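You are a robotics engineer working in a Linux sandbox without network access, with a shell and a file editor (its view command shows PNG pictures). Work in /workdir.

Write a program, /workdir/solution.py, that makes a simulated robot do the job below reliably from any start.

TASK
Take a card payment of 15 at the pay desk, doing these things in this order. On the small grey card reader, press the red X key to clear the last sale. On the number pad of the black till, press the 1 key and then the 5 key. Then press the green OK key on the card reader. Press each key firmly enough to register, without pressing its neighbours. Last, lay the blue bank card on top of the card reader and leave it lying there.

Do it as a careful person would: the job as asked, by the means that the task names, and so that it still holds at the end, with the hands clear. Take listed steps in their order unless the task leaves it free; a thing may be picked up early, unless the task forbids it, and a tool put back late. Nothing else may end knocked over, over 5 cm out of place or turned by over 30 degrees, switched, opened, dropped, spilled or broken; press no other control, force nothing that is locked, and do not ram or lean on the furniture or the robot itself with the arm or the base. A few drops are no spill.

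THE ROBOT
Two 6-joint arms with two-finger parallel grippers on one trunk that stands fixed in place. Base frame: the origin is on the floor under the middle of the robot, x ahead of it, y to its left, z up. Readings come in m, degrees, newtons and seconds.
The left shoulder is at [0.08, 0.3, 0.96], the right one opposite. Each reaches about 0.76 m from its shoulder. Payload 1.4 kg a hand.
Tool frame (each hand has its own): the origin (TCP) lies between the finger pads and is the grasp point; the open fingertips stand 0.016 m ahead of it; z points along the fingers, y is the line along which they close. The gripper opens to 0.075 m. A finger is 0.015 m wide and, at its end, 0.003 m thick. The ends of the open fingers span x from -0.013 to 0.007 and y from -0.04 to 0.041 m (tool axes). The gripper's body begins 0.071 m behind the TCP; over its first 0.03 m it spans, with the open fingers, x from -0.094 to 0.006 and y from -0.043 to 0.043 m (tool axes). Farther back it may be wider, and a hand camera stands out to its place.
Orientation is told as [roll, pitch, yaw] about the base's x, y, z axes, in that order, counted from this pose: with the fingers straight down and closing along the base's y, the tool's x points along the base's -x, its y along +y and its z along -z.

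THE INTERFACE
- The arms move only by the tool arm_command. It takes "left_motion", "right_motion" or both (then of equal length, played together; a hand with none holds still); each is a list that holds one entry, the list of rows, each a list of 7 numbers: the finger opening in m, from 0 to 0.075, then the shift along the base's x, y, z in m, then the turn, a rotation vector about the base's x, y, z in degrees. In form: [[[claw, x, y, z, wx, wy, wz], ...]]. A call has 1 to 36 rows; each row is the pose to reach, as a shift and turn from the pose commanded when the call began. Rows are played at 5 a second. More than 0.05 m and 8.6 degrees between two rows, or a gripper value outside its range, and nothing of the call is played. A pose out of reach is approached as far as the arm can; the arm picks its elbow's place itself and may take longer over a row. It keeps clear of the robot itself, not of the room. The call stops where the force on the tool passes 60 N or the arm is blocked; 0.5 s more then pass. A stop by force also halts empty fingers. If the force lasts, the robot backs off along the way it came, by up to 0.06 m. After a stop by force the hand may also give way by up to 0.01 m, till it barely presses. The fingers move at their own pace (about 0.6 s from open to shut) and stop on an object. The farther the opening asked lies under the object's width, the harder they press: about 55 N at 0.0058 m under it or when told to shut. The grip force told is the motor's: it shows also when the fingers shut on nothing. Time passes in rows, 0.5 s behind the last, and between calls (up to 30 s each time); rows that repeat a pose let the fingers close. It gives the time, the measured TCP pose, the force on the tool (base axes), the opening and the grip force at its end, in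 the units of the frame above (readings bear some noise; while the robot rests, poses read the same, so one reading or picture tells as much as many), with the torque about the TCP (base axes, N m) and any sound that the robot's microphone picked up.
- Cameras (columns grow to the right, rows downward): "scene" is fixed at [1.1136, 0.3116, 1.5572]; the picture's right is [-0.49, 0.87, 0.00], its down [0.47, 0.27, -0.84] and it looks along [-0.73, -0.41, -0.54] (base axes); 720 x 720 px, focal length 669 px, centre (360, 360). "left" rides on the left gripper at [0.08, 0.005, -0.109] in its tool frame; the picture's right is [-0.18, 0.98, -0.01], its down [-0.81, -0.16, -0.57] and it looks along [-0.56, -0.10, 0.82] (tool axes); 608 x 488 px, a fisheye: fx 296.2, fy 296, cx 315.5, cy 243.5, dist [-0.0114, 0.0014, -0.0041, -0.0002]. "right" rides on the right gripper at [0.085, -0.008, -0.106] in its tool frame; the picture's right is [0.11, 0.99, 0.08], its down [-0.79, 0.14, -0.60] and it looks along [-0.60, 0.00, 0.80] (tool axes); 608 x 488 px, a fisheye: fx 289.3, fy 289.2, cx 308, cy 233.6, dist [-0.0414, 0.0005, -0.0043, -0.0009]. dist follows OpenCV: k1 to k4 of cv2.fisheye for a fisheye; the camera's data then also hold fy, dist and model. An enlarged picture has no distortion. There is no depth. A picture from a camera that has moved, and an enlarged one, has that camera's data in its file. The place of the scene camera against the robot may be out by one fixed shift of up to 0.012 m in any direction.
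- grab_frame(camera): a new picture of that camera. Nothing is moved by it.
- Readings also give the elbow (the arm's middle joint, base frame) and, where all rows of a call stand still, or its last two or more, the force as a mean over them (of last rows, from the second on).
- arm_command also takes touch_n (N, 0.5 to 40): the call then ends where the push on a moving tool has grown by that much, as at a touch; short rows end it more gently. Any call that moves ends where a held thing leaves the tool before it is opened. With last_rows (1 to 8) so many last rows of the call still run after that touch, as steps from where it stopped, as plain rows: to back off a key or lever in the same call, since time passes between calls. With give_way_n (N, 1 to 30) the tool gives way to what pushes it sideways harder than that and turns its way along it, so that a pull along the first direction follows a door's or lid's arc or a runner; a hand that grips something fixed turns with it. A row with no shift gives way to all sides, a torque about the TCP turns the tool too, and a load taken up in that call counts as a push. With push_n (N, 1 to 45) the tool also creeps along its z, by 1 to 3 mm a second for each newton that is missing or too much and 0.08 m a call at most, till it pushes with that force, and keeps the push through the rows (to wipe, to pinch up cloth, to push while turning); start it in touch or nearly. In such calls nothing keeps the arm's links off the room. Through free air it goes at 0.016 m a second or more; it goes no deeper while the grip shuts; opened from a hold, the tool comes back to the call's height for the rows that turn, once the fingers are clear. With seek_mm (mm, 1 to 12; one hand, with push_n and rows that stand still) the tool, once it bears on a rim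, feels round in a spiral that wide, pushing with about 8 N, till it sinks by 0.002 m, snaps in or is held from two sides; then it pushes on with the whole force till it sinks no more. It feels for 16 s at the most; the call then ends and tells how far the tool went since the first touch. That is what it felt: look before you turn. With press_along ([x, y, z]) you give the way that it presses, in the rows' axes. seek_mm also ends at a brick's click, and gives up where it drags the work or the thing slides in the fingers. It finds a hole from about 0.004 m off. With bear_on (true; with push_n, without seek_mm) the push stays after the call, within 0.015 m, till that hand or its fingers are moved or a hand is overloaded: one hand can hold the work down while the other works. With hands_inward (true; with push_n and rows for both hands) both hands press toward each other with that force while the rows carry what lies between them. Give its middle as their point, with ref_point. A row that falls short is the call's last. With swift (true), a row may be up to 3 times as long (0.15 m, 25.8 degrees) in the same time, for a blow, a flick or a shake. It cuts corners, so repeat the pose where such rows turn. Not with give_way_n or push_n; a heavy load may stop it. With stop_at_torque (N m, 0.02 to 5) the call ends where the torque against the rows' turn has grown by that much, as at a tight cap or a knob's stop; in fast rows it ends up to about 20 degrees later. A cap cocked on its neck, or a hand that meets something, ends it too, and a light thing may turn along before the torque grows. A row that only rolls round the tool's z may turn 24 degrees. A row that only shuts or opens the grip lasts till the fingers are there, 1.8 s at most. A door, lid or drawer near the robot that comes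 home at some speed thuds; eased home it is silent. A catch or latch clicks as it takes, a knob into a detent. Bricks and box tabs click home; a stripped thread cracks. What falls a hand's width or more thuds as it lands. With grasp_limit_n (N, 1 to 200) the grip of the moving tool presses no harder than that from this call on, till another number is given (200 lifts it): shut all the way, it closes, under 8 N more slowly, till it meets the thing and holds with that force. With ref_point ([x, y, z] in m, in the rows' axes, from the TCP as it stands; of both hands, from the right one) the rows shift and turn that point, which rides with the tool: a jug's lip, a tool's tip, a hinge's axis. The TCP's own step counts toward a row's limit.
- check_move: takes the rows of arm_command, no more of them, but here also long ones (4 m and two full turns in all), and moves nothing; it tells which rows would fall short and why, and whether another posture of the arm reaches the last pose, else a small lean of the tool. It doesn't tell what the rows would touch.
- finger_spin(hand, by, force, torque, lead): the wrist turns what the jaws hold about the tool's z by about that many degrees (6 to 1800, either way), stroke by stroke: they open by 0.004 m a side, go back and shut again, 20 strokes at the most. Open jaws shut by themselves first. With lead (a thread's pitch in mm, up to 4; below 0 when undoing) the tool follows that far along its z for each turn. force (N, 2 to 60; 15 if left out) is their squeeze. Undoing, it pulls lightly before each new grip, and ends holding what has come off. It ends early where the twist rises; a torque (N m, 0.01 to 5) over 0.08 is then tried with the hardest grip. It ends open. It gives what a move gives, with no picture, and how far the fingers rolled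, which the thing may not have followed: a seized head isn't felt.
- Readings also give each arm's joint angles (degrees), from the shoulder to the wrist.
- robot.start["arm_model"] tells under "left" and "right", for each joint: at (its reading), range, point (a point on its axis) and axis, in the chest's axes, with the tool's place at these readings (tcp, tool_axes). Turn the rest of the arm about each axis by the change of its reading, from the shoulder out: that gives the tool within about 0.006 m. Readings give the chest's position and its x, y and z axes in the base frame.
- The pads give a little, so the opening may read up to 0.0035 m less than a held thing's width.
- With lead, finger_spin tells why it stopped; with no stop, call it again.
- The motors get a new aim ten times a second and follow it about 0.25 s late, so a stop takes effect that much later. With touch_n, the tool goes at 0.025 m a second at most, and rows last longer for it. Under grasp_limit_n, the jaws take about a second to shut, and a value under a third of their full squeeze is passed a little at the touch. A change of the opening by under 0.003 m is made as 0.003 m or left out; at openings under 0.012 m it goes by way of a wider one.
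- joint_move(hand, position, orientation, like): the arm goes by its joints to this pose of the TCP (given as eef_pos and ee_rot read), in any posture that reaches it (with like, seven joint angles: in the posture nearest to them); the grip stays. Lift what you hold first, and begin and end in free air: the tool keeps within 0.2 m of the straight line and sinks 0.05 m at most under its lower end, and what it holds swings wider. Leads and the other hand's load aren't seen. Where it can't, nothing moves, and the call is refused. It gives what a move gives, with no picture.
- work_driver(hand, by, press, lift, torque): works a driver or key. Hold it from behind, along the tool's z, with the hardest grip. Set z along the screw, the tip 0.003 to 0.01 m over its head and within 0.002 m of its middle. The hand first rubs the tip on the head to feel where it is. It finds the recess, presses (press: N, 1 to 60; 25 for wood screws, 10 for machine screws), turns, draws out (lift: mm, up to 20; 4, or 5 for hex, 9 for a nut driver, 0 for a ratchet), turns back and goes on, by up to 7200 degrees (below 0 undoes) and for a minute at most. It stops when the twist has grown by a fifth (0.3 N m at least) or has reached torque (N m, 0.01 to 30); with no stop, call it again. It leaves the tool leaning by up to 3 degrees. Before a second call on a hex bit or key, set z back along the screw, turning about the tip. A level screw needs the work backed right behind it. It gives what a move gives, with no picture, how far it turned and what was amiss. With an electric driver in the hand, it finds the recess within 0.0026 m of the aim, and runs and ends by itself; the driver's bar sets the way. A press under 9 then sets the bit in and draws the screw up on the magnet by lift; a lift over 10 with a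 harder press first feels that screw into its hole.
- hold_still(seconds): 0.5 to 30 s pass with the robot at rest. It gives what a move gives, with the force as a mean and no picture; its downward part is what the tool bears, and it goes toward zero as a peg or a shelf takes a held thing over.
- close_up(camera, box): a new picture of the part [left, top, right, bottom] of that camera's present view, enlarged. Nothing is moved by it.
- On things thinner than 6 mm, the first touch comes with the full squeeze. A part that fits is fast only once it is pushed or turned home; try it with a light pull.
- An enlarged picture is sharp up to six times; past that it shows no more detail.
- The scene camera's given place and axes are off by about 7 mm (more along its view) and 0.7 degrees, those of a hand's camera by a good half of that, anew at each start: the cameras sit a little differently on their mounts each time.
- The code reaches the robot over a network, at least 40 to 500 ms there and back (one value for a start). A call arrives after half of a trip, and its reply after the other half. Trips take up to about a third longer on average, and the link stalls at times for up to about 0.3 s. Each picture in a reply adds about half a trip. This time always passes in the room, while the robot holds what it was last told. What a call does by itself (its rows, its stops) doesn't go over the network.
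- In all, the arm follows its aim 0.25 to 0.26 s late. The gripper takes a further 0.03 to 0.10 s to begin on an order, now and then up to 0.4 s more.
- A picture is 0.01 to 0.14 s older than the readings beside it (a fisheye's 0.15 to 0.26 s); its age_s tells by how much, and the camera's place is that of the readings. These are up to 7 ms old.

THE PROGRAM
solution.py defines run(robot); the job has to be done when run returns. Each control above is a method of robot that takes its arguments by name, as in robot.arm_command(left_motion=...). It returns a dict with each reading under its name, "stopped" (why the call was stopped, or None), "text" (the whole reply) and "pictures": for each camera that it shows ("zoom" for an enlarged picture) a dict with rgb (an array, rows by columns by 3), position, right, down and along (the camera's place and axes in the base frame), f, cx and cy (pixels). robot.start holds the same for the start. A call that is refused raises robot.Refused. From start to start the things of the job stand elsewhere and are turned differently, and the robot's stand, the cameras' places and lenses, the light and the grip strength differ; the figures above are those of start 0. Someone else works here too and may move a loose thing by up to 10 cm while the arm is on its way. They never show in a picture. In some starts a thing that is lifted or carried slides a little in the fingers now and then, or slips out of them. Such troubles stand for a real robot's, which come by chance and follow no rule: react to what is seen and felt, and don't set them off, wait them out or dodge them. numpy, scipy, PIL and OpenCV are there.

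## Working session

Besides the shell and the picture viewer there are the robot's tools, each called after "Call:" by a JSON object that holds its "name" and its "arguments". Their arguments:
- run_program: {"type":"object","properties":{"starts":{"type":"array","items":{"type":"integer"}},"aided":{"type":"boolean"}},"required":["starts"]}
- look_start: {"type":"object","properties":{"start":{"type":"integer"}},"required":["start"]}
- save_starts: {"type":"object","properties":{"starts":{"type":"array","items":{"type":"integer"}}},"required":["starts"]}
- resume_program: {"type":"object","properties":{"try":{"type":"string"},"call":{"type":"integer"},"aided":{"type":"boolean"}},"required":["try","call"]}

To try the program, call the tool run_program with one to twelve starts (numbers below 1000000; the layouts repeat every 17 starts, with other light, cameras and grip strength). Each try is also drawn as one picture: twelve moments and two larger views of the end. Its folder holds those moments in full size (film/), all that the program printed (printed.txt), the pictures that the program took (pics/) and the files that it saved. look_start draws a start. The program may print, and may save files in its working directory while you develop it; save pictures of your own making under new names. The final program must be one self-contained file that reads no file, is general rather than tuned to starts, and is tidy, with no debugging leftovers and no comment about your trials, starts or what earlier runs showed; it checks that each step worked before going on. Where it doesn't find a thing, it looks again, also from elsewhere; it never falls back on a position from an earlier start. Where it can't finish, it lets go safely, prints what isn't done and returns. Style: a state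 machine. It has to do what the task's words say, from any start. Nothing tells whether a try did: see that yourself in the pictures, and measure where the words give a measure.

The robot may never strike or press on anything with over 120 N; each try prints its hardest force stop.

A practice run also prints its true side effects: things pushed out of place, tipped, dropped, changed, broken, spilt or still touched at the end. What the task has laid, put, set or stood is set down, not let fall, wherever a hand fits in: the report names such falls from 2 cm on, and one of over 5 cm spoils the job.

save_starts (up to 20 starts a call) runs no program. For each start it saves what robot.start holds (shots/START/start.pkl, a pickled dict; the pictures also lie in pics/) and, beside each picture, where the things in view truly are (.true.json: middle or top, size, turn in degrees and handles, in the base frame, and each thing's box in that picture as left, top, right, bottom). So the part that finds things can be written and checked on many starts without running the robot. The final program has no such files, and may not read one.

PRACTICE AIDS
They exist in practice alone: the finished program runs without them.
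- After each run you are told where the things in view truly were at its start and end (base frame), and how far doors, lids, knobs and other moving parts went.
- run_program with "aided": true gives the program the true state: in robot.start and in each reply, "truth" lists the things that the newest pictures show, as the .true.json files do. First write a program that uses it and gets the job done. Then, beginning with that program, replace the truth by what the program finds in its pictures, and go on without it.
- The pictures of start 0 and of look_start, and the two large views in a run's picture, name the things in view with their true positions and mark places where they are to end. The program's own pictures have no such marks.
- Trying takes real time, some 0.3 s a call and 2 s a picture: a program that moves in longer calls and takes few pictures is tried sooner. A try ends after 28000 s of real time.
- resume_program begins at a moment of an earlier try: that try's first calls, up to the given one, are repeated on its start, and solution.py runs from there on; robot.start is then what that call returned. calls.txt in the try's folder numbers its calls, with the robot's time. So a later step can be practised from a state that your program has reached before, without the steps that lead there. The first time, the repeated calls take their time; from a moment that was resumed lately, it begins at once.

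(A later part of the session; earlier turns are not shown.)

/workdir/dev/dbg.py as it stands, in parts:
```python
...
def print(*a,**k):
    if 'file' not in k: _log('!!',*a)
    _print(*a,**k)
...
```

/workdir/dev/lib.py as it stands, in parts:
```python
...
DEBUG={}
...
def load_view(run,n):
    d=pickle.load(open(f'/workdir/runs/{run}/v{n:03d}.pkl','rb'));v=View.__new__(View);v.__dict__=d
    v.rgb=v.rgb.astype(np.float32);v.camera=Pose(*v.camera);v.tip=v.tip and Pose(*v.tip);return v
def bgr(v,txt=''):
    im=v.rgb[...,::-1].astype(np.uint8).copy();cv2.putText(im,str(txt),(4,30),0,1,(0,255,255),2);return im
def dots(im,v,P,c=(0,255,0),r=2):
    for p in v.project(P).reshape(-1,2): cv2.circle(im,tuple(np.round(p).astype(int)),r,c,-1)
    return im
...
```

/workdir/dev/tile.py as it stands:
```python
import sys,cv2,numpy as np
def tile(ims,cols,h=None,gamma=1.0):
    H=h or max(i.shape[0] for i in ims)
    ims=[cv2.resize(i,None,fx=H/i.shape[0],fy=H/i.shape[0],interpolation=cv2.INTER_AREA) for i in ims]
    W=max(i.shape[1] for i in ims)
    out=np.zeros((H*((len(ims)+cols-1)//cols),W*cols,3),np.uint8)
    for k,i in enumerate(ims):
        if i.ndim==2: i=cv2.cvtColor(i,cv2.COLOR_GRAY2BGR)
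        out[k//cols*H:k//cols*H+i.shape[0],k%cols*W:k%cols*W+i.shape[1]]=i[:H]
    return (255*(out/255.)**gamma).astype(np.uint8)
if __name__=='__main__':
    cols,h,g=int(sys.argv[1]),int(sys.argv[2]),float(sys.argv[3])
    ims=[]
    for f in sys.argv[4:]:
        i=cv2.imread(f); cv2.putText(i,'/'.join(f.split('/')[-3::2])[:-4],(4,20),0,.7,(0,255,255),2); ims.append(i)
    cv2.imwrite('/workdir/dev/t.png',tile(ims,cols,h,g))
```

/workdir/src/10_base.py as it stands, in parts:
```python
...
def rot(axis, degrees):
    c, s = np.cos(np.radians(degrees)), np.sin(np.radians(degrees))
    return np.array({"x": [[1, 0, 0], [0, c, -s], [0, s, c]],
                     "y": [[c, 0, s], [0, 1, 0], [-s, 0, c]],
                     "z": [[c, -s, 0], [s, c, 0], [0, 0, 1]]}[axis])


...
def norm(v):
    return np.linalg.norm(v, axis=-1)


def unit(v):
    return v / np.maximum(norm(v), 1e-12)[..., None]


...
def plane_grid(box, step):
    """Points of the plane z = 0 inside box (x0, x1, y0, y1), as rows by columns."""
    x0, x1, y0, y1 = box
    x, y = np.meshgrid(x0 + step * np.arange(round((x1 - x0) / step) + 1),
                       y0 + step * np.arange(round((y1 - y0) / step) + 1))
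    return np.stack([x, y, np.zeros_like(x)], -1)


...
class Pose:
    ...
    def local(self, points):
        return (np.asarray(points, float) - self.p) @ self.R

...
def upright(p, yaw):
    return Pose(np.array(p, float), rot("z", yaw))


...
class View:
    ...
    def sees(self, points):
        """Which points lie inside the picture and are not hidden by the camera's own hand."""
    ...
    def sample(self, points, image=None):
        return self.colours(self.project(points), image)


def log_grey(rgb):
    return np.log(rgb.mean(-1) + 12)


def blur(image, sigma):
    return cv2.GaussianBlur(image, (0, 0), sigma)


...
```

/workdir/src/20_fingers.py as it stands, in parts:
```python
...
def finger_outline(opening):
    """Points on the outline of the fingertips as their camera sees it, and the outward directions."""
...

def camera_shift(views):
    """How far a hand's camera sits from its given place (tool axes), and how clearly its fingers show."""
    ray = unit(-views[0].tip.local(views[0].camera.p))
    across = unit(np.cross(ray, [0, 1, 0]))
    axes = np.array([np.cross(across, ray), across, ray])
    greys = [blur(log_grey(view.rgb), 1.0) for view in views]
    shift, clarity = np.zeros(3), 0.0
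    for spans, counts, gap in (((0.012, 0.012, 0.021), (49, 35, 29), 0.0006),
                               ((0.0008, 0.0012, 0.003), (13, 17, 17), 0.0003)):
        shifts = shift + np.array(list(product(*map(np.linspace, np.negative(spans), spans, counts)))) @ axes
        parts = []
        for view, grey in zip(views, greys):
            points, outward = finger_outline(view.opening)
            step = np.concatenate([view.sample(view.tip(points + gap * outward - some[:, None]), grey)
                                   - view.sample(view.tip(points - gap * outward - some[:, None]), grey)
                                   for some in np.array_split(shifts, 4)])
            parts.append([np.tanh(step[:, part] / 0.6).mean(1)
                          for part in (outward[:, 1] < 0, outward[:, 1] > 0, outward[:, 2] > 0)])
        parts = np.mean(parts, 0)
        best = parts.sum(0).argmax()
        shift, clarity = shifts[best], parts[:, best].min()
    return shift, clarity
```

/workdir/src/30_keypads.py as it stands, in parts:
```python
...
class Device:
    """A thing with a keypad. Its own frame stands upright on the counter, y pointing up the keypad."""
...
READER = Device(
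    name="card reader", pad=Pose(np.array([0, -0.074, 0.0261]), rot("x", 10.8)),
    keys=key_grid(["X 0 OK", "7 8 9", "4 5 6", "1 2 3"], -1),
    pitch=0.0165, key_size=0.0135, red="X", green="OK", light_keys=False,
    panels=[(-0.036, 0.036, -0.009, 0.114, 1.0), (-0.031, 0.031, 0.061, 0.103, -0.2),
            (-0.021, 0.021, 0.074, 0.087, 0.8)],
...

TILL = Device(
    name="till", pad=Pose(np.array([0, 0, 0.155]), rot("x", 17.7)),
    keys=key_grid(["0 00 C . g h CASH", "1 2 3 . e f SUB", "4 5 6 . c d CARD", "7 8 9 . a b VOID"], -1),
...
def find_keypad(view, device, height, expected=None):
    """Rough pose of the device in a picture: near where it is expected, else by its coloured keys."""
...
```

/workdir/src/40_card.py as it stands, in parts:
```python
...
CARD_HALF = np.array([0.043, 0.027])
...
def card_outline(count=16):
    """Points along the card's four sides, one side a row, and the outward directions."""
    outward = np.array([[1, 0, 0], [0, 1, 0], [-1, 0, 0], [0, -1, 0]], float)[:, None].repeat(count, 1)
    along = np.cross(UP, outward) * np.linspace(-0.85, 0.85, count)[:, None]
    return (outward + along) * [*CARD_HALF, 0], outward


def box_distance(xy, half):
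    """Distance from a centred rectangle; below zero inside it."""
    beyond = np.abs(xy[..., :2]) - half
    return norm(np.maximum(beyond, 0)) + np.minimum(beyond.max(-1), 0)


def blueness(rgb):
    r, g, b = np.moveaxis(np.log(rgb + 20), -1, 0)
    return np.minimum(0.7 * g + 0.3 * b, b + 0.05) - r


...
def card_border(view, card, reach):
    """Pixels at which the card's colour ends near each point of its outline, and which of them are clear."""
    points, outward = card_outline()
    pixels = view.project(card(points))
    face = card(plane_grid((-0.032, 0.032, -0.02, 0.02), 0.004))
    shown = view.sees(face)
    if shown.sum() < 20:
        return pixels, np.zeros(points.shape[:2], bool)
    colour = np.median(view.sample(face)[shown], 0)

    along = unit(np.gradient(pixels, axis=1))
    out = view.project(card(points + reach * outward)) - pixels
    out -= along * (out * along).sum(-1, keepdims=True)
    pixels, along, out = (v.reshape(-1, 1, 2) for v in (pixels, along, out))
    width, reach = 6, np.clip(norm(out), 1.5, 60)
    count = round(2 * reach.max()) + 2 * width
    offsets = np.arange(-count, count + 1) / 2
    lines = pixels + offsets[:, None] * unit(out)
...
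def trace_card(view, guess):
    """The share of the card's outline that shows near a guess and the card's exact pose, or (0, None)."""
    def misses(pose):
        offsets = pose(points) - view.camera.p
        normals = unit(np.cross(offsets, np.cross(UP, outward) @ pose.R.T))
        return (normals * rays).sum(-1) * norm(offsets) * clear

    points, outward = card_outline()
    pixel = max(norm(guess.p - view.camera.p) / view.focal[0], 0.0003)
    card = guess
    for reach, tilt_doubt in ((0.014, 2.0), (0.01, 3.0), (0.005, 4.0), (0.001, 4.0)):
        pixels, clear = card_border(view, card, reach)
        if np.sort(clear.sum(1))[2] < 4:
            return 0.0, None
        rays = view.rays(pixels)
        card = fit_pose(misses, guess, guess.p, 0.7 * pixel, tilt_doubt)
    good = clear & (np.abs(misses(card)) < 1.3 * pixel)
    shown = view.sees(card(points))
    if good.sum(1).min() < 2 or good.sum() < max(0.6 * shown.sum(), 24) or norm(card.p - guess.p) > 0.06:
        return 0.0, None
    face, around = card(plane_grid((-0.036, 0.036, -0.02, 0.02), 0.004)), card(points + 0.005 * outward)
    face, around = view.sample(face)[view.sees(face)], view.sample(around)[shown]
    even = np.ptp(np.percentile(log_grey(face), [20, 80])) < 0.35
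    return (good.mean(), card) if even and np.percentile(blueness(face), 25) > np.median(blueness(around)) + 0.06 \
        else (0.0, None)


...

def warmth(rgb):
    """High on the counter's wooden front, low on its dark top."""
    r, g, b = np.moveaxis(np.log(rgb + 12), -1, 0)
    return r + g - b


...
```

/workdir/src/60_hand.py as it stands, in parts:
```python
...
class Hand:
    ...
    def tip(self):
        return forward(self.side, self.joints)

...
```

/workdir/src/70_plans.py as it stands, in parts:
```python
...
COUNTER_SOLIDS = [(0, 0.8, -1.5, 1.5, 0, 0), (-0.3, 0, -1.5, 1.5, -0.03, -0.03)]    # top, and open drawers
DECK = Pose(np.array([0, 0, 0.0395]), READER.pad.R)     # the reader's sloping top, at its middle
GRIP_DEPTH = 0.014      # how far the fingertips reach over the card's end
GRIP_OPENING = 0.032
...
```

View /workdir/dev/t.png

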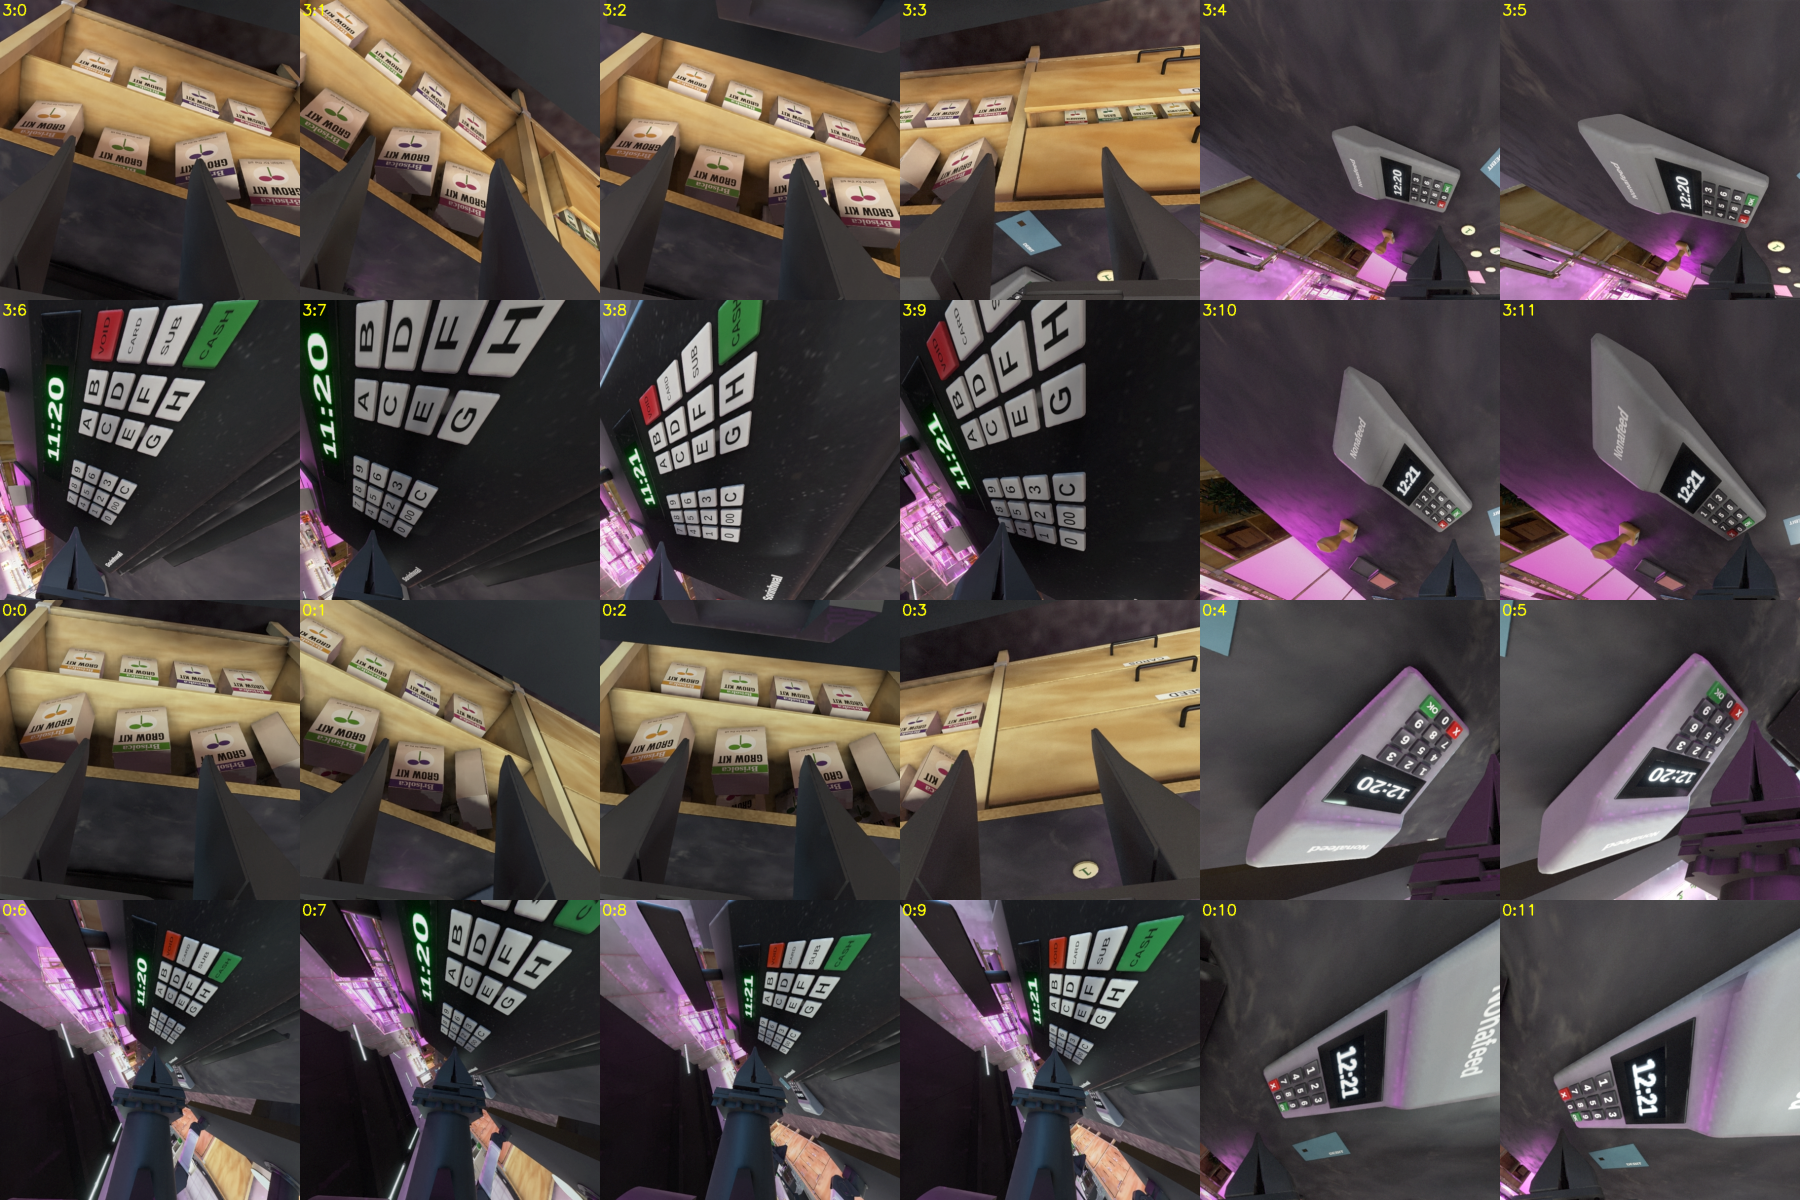

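```bash
cd /workdir && cat dev/t7.py && cat > dev/t9.py <<'E'
exec(open('/workdir/dev/lib.py').read())
ims=[]
for n in (23,25,26,31):
    v=load_view('012_start0',n);g=Pose(*v.places['bank card'])
    im=bgr(v,n);dots(im,v,g(card_outline()[0]),(0,255,255))
    px,clear=card_border(v,g,0.014)
    for p,c in zip(px.reshape(-1,2),clear.ravel()): cv2.circle(im,tuple(np.round(p).astype(int)),3,(0,255,0) if c else (0,0,255),-1)
    face=g(plane_grid((-0.036, 0.036, -0.02, 0.02), 0.004));f=v.sample(face)
    p,o=card_outline();a=v.sample(g(p+.005*o))
    print(n,clear.sum(1),np.percentile(log_grey(f),[20,80]).round(2),np.percentile(blueness(f),[10,25,50,75])*100,np.median(blueness(a),1)*100,trace_card(v,g)[0])
    print(f[5,::4].astype(int).tolist(), a[:,8].astype(int).tolist())
    ims.append(im)
cv2.imwrite('/workdir/dev/t.png',tile(ims,4,450,.8))
E
python3 dev/t9.py
```

```text
exec(open('dev/lib.py').read())
for run in('011_start12','011_start10'):
    for n in range(1,14):
        v=load_view(run,n);t0=time.time();c=find_card(v,upright([0,0,.9],0))
        print(n,None if c is None else c.p*1e3,'%.2f %.1fs'%(DEBUG['share'],time.time()-t0),end=' | ')
    print()
for n in(0,7,9):
    for f in sorted(glob.glob(f'runs/010_start{n}/pics/*zoom.png'))[1:12]:
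        d=json.load(open(f[:-3]+'json'));d['rgb']=cv2.imread(f)[...,::-1];find_card(View(d),upright([0,0,.9],0));print('%.2f'%DEBUG['share'],end=' ')
    print()
for i in range(20):
    T=true_start(i);st=pickle.load(open(f'shots/{i}/start.pkl','rb'))
    k=find_card(View(st['pictures']['scene']),upright([0,0,.9],0));print(i,k and round(norm(k.p-true_card(T).p)*1e3),'%.2f'%DEBUG['share'],end=' | ')
23 [ 6 11  9 14] [4.5 4.8] [11.2 15.  19.1 22.7] [  9.9 -24.9 -58.5 -15.7] 0.0
[[59, 81, 94], [58, 75, 90], [74, 89, 108], [87, 99, 122], [102, 108, 134]] [[108, 114, 141], [54, 37, 54], [70, 44, 25], [56, 41, 56]]
25 [5 5 0 5] [4.8 5.1] [-1.6  3.9 10.3 14.8] [-36.  -26.  -23.  -19.5] 0.0
[[64, 77, 96], [90, 102, 129], [114, 119, 153], [131, 126, 169], [196, 78, 138]] [[137, 73, 135], [78, 48, 79], [9, 6, 2], [77, 50, 76]]
26 [ 6  6  0 10] [4.7 5. ] [-3.6  3.   9.1 13.7] [-36.8 -27.1 -25.7 -20.1] 0.0
[[62, 73, 93], [88, 98, 125], [110, 112, 147], [126, 120, 164], [185, 76, 136]] [[133, 69, 130], [77, 45, 78], [21, 13, 8], [72, 46, 70]]
31 [6 5 0 1] [4.8 5.1] [-4.4  1.6  8.1 13.5] [-37.8 -26.  -21.5 -19.4] 0.0
[[64, 72, 94], [93, 104, 133], [116, 119, 155], [133, 124, 171], [199, 82, 147]] [[143, 74, 137], [80, 48, 80], [7, 2, 1], [79, 52, 77]]
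```

View /workdir/dev/t.png

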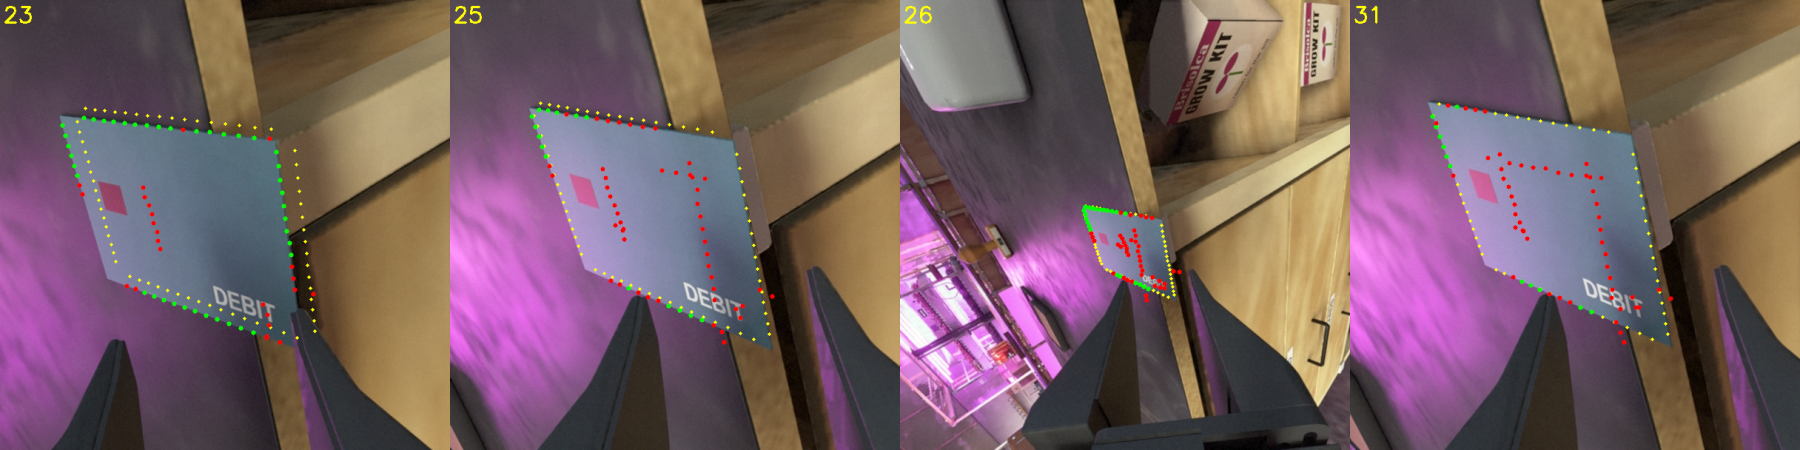

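```bash
cd /workdir && python3 dev/t7.py > /tmp/t7_before.txt; python3 - <<'E'
import re
p='src/40_card.py';s=open(p).read()
s=s.replace('''    colour = np.median(view.sample(face)[shown], 0)
''','''    nearest = np.argsort(norm(card(points).reshape(-1, 1, 3) - face[shown]), axis=1)[:, :40]
    colour = np.median(view.sample(face)[shown][nearest], 1, keepdims=True)
''')
s=s.replace('''    face, around = view.sample(face)[view.sees(face)], view.sample(around)[shown]
    even = np.ptp(np.percentile(log_grey(face), [20, 80])) < 0.35
    return (good.mean(), card) if even and np.percentile(blueness(face), 25) > np.median(blueness(around)) + 0.06 \\
        else (0.0, None)
''','''    seen, face, around = view.sees(face), view.sample(face), view.sample(around)[shown]
    grey = log_grey(face)
    even = np.percentile(np.abs(grey - ndimage.median_filter(grey, 7))[seen], 70) < 0.12
    blue = np.percentile(blueness(face)[seen], 25) > np.median(blueness(around)) + 0.06
    return (good.mean(), card) if even and blue else (0.0, None)
''')
s=s.replace('''def warmth(rgb):''','''def find_card_on_reader(view, reader):
    """Pose of the card if it lies on the reader's top, whose keys and display may stand out of it, or None."""
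    step = 0.002
    grid = plane_grid((-0.12, 0.12, -0.12, 0.12), step)
    points = (reader @ DECK)(grid)
    seen, hue = view.sees(points), blueness(blur(view.sample(points), 0.5))
    near = seen & (box_distance(grid, READER_HALF) < 0.005)
    if near.sum() < 1000:
        return None
    plain, bluest = np.percentile(hue[near], [45, 93])
    blue = seen & (hue > max((plain + bluest) / 2, plain + 0.06))
    bare = seen & ~blue & (box_distance(grid + [0, 0.03, 0], (0.026, 0.054)) > 0)
    fits = []
    for yaw in range(-90, 90, 5):
        shape = box_distance(plane_grid((-0.052, 0.052, -0.052, 0.052), step) @ rot("z", yaw), CARD_HALF) < 0
        blue_share, bare_share = (cv2.filter2D(mask.astype(np.float32), -1, shape / shape.sum()) for mask in (blue, bare))
        at = np.unravel_index((blue_share - bare_share).argmax(), blue.shape)
        fits.append((blue_share[at] - bare_share[at], bare_share[at], upright(grid[at], yaw)))
    score, bare_share, card = max(fits, key=lambda fit: fit[0])
    DEBUG['log']('on deck', score, bare_share, bluest - plain, card.p * 1000, card.yaw)
    return reader @ DECK @ card if score > 0.22 and bare_share < 0.15 and box_distance(card.p, READER_HALF) < 0 else None


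def warmth(rgb):''')
open(p,'w').write(s)

p='src/30_keypads.py';s=open(p).read()
s=s.replace('''
TILL = Device(''','''READER_HALF = np.array([0.04, 0.085])
DECK = Pose(np.array([0, 0, 0.0395]), READER.pad.R)     # the reader's sloping top, at its middle

TILL = Device(''')
open(p,'w').write(s)

p='src/20_fingers.py';s=open(p).read()
i=s.index('def camera_shift')
s=s[:i]+'''def camera_shift(views):
    """How far a hand's camera sits from its given place (tool axes), and how clearly its fingers show.

    The views show the dark fingers before different backgrounds, of which the lightest counts."""
    view = views[-1]
    grey = np.max([blur(log_grey(each.rgb), 1.0) for each in views], 0)
    points, outward = finger_outline(view.opening)
    ray = unit(-view.tip.local(view.camera.p))
    across = unit(np.cross(ray, [0, 1, 0]))
    axes = np.array([np.cross(across, ray), across, ray])
    shift, clarity = np.zeros(3), 0.0
    for spans, counts, gap in (((0.012, 0.012, 0.021), (49, 35, 29), 0.0006),
                               ((0.0008, 0.0012, 0.003), (13, 17, 17), 0.0003)):
        shifts = shift + np.array(list(product(*map(np.linspace, np.negative(spans), spans, counts)))) @ axes
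        step = np.concatenate([view.sample(view.tip(points + gap * outward - some[:, None]), grey)
                               - view.sample(view.tip(points - gap * outward - some[:, None]), grey)
                               for some in np.array_split(shifts, 4)])
        parts = np.array([np.tanh(step[:, part] / 0.6).mean(1)
                          for part in (outward[:, 1] < 0, outward[:, 1] > 0, outward[:, 2] > 0)])
        best = parts.sum(0).argmax()
        shift, clarity = shifts[best], parts[:, best].min()
    return shift, clarity


'''
open(p,'w').write(s)
p='src/70_plans.py';s=open(p).read()
s=s.replace('''DECK = Pose(np.array([0, 0, 0.0395]), READER.pad.R)     # the reader's sloping top, at its middle
''','')
open(p,'w').write(s)
E
python3 dev/t9.py | grep -v '^\[\['; cat /tmp/t7_before.txt; echo; python3 dev/t7.py
cat > /tmp/a.py <<'E'
exec(open('/workdir/dev/lib.py').read())
DEBUG['log']=print
for run in ('012_start3','012_start0'):
    vs=[load_view(run,n) for n in range(3)]
    print([v.tip.local(v.camera.p+v.camera.R[:,2]*.1)*1e3 for v in vs],[v.focal for v in vs],[v.opening for v in vs])
    for k in (1,2,3): s,c=camera_shift(vs[:k]);print(s*1e3,c)
for n in (23,24,25,26,27,28):
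    v=load_view('012_start3',n);r=Pose(*v.places['card reader']);r=find_keypad(v,READER,.895,r) or r;t=time.time();print(n,DEBUG['score'],find_card_on_reader(v,r) is not None,time.time()-t)
E
echo; python3 /tmp/a.py
```

```text
23 [16 14 13 16] [4.5 4.8] [11.2 15.  19.1 22.7] [  9.9 -24.9 -58.5 -15.7] 0.90625
25 [16 10 11  5] [4.8 5.1] [-1.6  3.9 10.3 14.8] [-36.  -26.  -23.  -19.5] 0.609375
26 [16 10 11 13] [4.7 5. ] [-3.6  3.   9.1 13.7] [-36.8 -27.1 -25.7 -20.1] 0.78125
31 [15  9  2  2] [4.8 5.1] [-4.4  1.6  8.1 13.5] [-37.8 -26.  -21.5 -19.4] 0.0
1 [483.7 213.4 895.6] 1.00 0.5s | 2 [481.  214.8 895.6] 1.00 0.5s | 3 [480.2 207.1 894.7] 0.97 0.3s | 4 [477.3 203.  895.5] 0.77 0.4s | 5 None 0.00 0.5s | 6 [457.8 203.3 895.2] 0.77 0.3s | 7 [423.2 205.3 894.9] 0.78 0.3s | 8 [388.9 206.  894.8] 0.77 0.3s | 9 [390.  208.4 895.2] 1.00 0.2s | 10 [390.2 207.9 895.3] 1.00 0.2s | 11 [389.  205.6 898.5] 1.00 0.3s | 12 [389.3 205.6 897. ] 0.72 0.3s | 13 None 0.00 0.4s | 
1 [397.7 172.2 898.4] 1.00 0.5s | 2 [407.4 161.3 904.1] 1.00 0.3s | 3 [414.7 164.7 904.4] 0.94 0.2s | 4 [415.7 170.1 903.8] 0.92 0.1s | 5 [415.5 170.3 903. ] 0.86 0.2s | 6 [391.8 165.1 903.2] 0.88 0.1s | 7 [358.3 161.2 903.4] 0.91 0.2s | 8 [327.  156.9 903.8] 0.91 0.1s | 9 [327.9 157.  904.2] 0.98 0.1s | 10 [327.9 157.1 904.6] 0.98 0.3s | 11 [329.4 157.8 906. ] 0.95 0.3s | 12 [329.6 158.5 906.4] 0.78 0.3s | 13 None 0.00 0.2s | 
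1.00 1.00 1.00 1.00 1.00 1.00 1.00 0.91 1.00 1.00 0.95 
1.00 1.00 0.86 1.00 1.00 1.00 1.00 1.00 1.00 1.00 1.00 
1.00 1.00 1.00 1.00 1.00 1.00 1.00 1.00 1.00 1.00 1.00 
0 17 1.00 | 1 31 1.00 | 2 21 1.00 | 3 3 1.00 | 4 13 1.00 | 5 19 1.00 | 6 22 0.95 | 7 None 0.00 | 8 22 0.94 | 9 12 1.00 | 10 11 1.00 | 11 19 1.00 | 12 10 1.00 | 13 5 1.00 | 14 10 0.92 | 15 15 1.00 | 16 18 1.00 | 17 9 0.95 | 18 18 1.00 | 19 16 1.00 | 
1 [483.7 213.4 895.6] 1.00 0.4s | 2 [481.  214.8 895.6] 1.00 0.5s | 3 [480.2 207.1 894.7] 0.97 0.2s | 4 [477.3 203.  895.5] 0.81 0.4s | 5 [477.4 203.3 894.7] 0.81 0.5s | 6 [457.8 203.3 895.2] 0.91 0.3s | 7 [423.1 205.3 894.9] 0.86 0.3s | 8 [388.9 206.1 894.8] 0.91 0.4s | 9 [390.  208.4 895.2] 1.00 0.3s | 10 [390.2 207.9 895.3] 1.00 0.2s | 11 [389.  205.6 898.5] 1.00 0.3s | 12 [389.6 205.6 896.8] 0.84 0.3s | 13 [389.6 205.6 897. ] 0.78 0.4s | 
1 [397.7 172.2 898.4] 1.00 0.5s | 2 [407.4 161.3 904.2] 1.00 0.3s | 3 [414.7 164.7 904.4] 0.94 0.2s | 4 [415.7 170.1 903.8] 0.92 0.2s | 5 [415.5 170.3 903. ] 0.88 0.2s | 6 [391.8 165.1 903.2] 0.89 0.1s | 7 [358.3 161.2 903.4] 0.91 0.2s | 8 [327.  156.9 903.8] 0.91 0.1s | 9 [327.9 157.  904.2] 0.98 0.1s | 10 [328.  157.1 904.6] 0.98 0.3s | 11 [329.4 157.8 906. ] 0.95 0.3s | 12 [329.7 158.3 906.2] 0.81 0.3s | 13 [329.6 158.  906. ] 0.75 0.2s | 
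1.00 1.00 1.00 1.00 1.00 1.00 1.00 1.00 1.00 1.00 0.95 
1.00 1.00 0.95 1.00 1.00 1.00 1.00 1.00 1.00 1.00 1.00 
1.00 1.00 1.00 1.00 1.00 1.00 1.00 1.00 1.00 1.00 1.00 
0 17 1.00 | 1 31 1.00 | 2 21 1.00 | 3 1 1.00 | 4 13 1.00 | 5 19 1.00 | 6 20 0.94 | 7 None 0.00 | 8 22 0.95 | 9 12 1.00 | 10 11 1.00 | 11 19 1.00 | 12 10 1.00 | 13 5 1.00 | 14 9 0.97 | 15 15 1.00 | 16 18 1.00 | 17 8 0.95 | 18 18 1.00 | 19 16 1.00 | 
[array([ 23. , -14.4, -42.1]), array([ 22.6, -14.4, -42.3]), array([ 22.9, -14.5, -42.2])] [array([568.2, 568.2]), array([568.2, 568.2]), array([568.2, 568.2])] [0.0601, 0.0601, 0.0601]
[  6.3  -1.7 -13.3] 0.37034157
[-2.   2.6  4.3] 0.33992484
[-2.2  2.6  3.7] 0.66098106
[array([ 26.1,  -8.8, -41.9]), array([ 25.7,  -8.5, -41.6]), array([ 26.1,  -8.7, -41.9])] [array([580.4, 580.4]), array([580.4, 580.4]), array([580.4, 580.4])] [0.0598, 0.0598, 0.0598]
[ 2.3 -1.4 -2. ] 0.11533948
[ 2.8 -1.6 -2.5] 0.13036285
[ 2.2 -1.3 -1.6] 0.74017966
on deck 0.2962963 7.8949195e-17 0.08188465833663941 [  0. -20.   0.] -90.0
23 0.74597573 True 0.08981513977050781
on deck 0.6468562 0.027562447 0.3076961708068848 [6. 0. 0.] 0.0
24 0.51920414 True 0.09261250495910645
on deck 0.6210164 0.021533161 0.3099505233764649 [ 6. -2.  0.] 0.0
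25 0.53923476 True 0.0910799503326416
on deck 0.6907838 0.020671835 0.2989067554473877 [8. 0. 0.] 0.0
26 0.5024029 True 0.09417057037353516
on deck 0.68906116 0.015503877 0.3396720600128174 [ 8. -2.  0.] 0.0
27 0.4620464 True 0.09396481513977051
on deck 0.6485788 0.032730404 0.32369767665863036 [8. 0. 0.] 0.0
28 0.45897543 True 0.09484434127807617
```

```bash
cd /workdir && python3 - <<'E'
p='src/40_card.py';s=open(p).read()
i=s.index('def find_card_on_reader');j=s.index('def warmth')
s=s[:i]+'''def find_card_on_reader(view, reader):
    """Pose of the card if it lies on the reader's top, or None. Keys and display may stand out of it."""
    grid = plane_grid((-0.12, 0.12, -0.12, 0.12), 0.002)
    deck = reader @ DECK
    hue = blueness(blur(view.sample(deck(grid)), 0.5))
    seen = view.sees(deck(grid)) & (box_distance(grid + [0, 0.03, 0], (0.026, 0.054)) > 0)
    near = seen & (box_distance(grid, READER_HALF) < 0.005)
    if near.sum() < 600:
        return None
    plain, bluest = np.percentile(hue[near], [45, 95])
    votes = seen * np.sign(hue - max((plain + bluest) / 2, plain + 0.1))
    fits = []
    for yaw in range(-90, 90, 5):
        shape = box_distance(plane_grid((-0.052, 0.052, -0.052, 0.052), 0.002) @ rot("z", yaw), CARD_HALF) < 0
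        score = cv2.filter2D(votes, -1, shape / shape.sum())
        fits.append((score.max(), upright(grid.reshape(-1, 3)[score.argmax()], yaw)))
    score, card = max(fits, key=lambda fit: fit[0])
    DEBUG['log']('on deck', score, bluest - plain, card.p * 1000, card.yaw)
    return deck @ card if score > 0.17 and box_distance(card.p, READER_HALF) < -0.004 else None


'''+s[j:]
open(p,'w').write(s)
E
cat >> /tmp/a.py <<'E'
for n in (4,5,10,11):
  for run in ('012_start3','012_start0'):
    v=load_view(run,n);r=Pose(*v.places['card reader']);r=find_keypad(v,READER,.895,r) or r;t=time.time();print(n,DEBUG['score'],find_card_on_reader(v,r) is not None,time.time()-t)
E
python3 /tmp/a.py | tail -28
```

```text
on deck 6.809367884367627e-16 0.039202237129211386 [ 90. 116.   0.] -10.0
23 0.74597573 False 0.046419620513916016
on deck 0.36347975882859573 0.3166373252868652 [8. 0. 0.] 0.0
24 0.51920414 True 0.0464329719543457
on deck 0.35228251507321245 0.31824731826782227 [ 6. -2.  0.] 0.0
25 0.53923476 True 0.04505610466003418
on deck 0.3772609819121446 0.3082559108734131 [8. 0. 0.] 0.0
26 0.5024029 True 0.04540371894836426
on deck 0.3660637381567611 0.35446691513061523 [ 8. -2.  0.] 0.0
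27 0.4620464 True 0.048732757568359375
on deck 0.35314384151593425 0.3374735116958618 [8. 0. 0.] 0.0
28 0.45897543 True 0.057244300842285156
on deck 2.3684757858670006e-16 0.02250087261199951 [  0. -36.   0.] -90.0
4 0.7371633 False 0.0550382137298584
on deck 0.01894918173987945 0.06368713378906249 [120.  -2.   0.] -90.0
4 0.7002573 False 0.054495811462402344
on deck 3.947459643111668e-16 0.022492051124572754 [110.  98.   0.] -65.0
5 0.72551036 False 0.05277228355407715
on deck 0.0025884383088869345 0.04694485664367676 [-12.  42.   0.] -75.0
5 0.66026366 False 0.05281686782836914
on deck 0.012615643397813158 0.024672627449035645 [ 102. -110.    0.] 45.0
10 0.74630976 False 0.05252790451049805
on deck 0.864771748492679 0.06856775283813475 [108. -44.   0.] -65.0
10 0.75275093 False 0.04756784439086914
on deck 0.012942191544434836 0.027694797515869122 [ 108. -108.    0.] 50.0
11 0.72894675 False 0.049745798110961914
on deck 0.34625322997416014 0.07873075008392333 [102. -40.   0.] -65.0
11 0.7415229 False 0.04906105995178223
```

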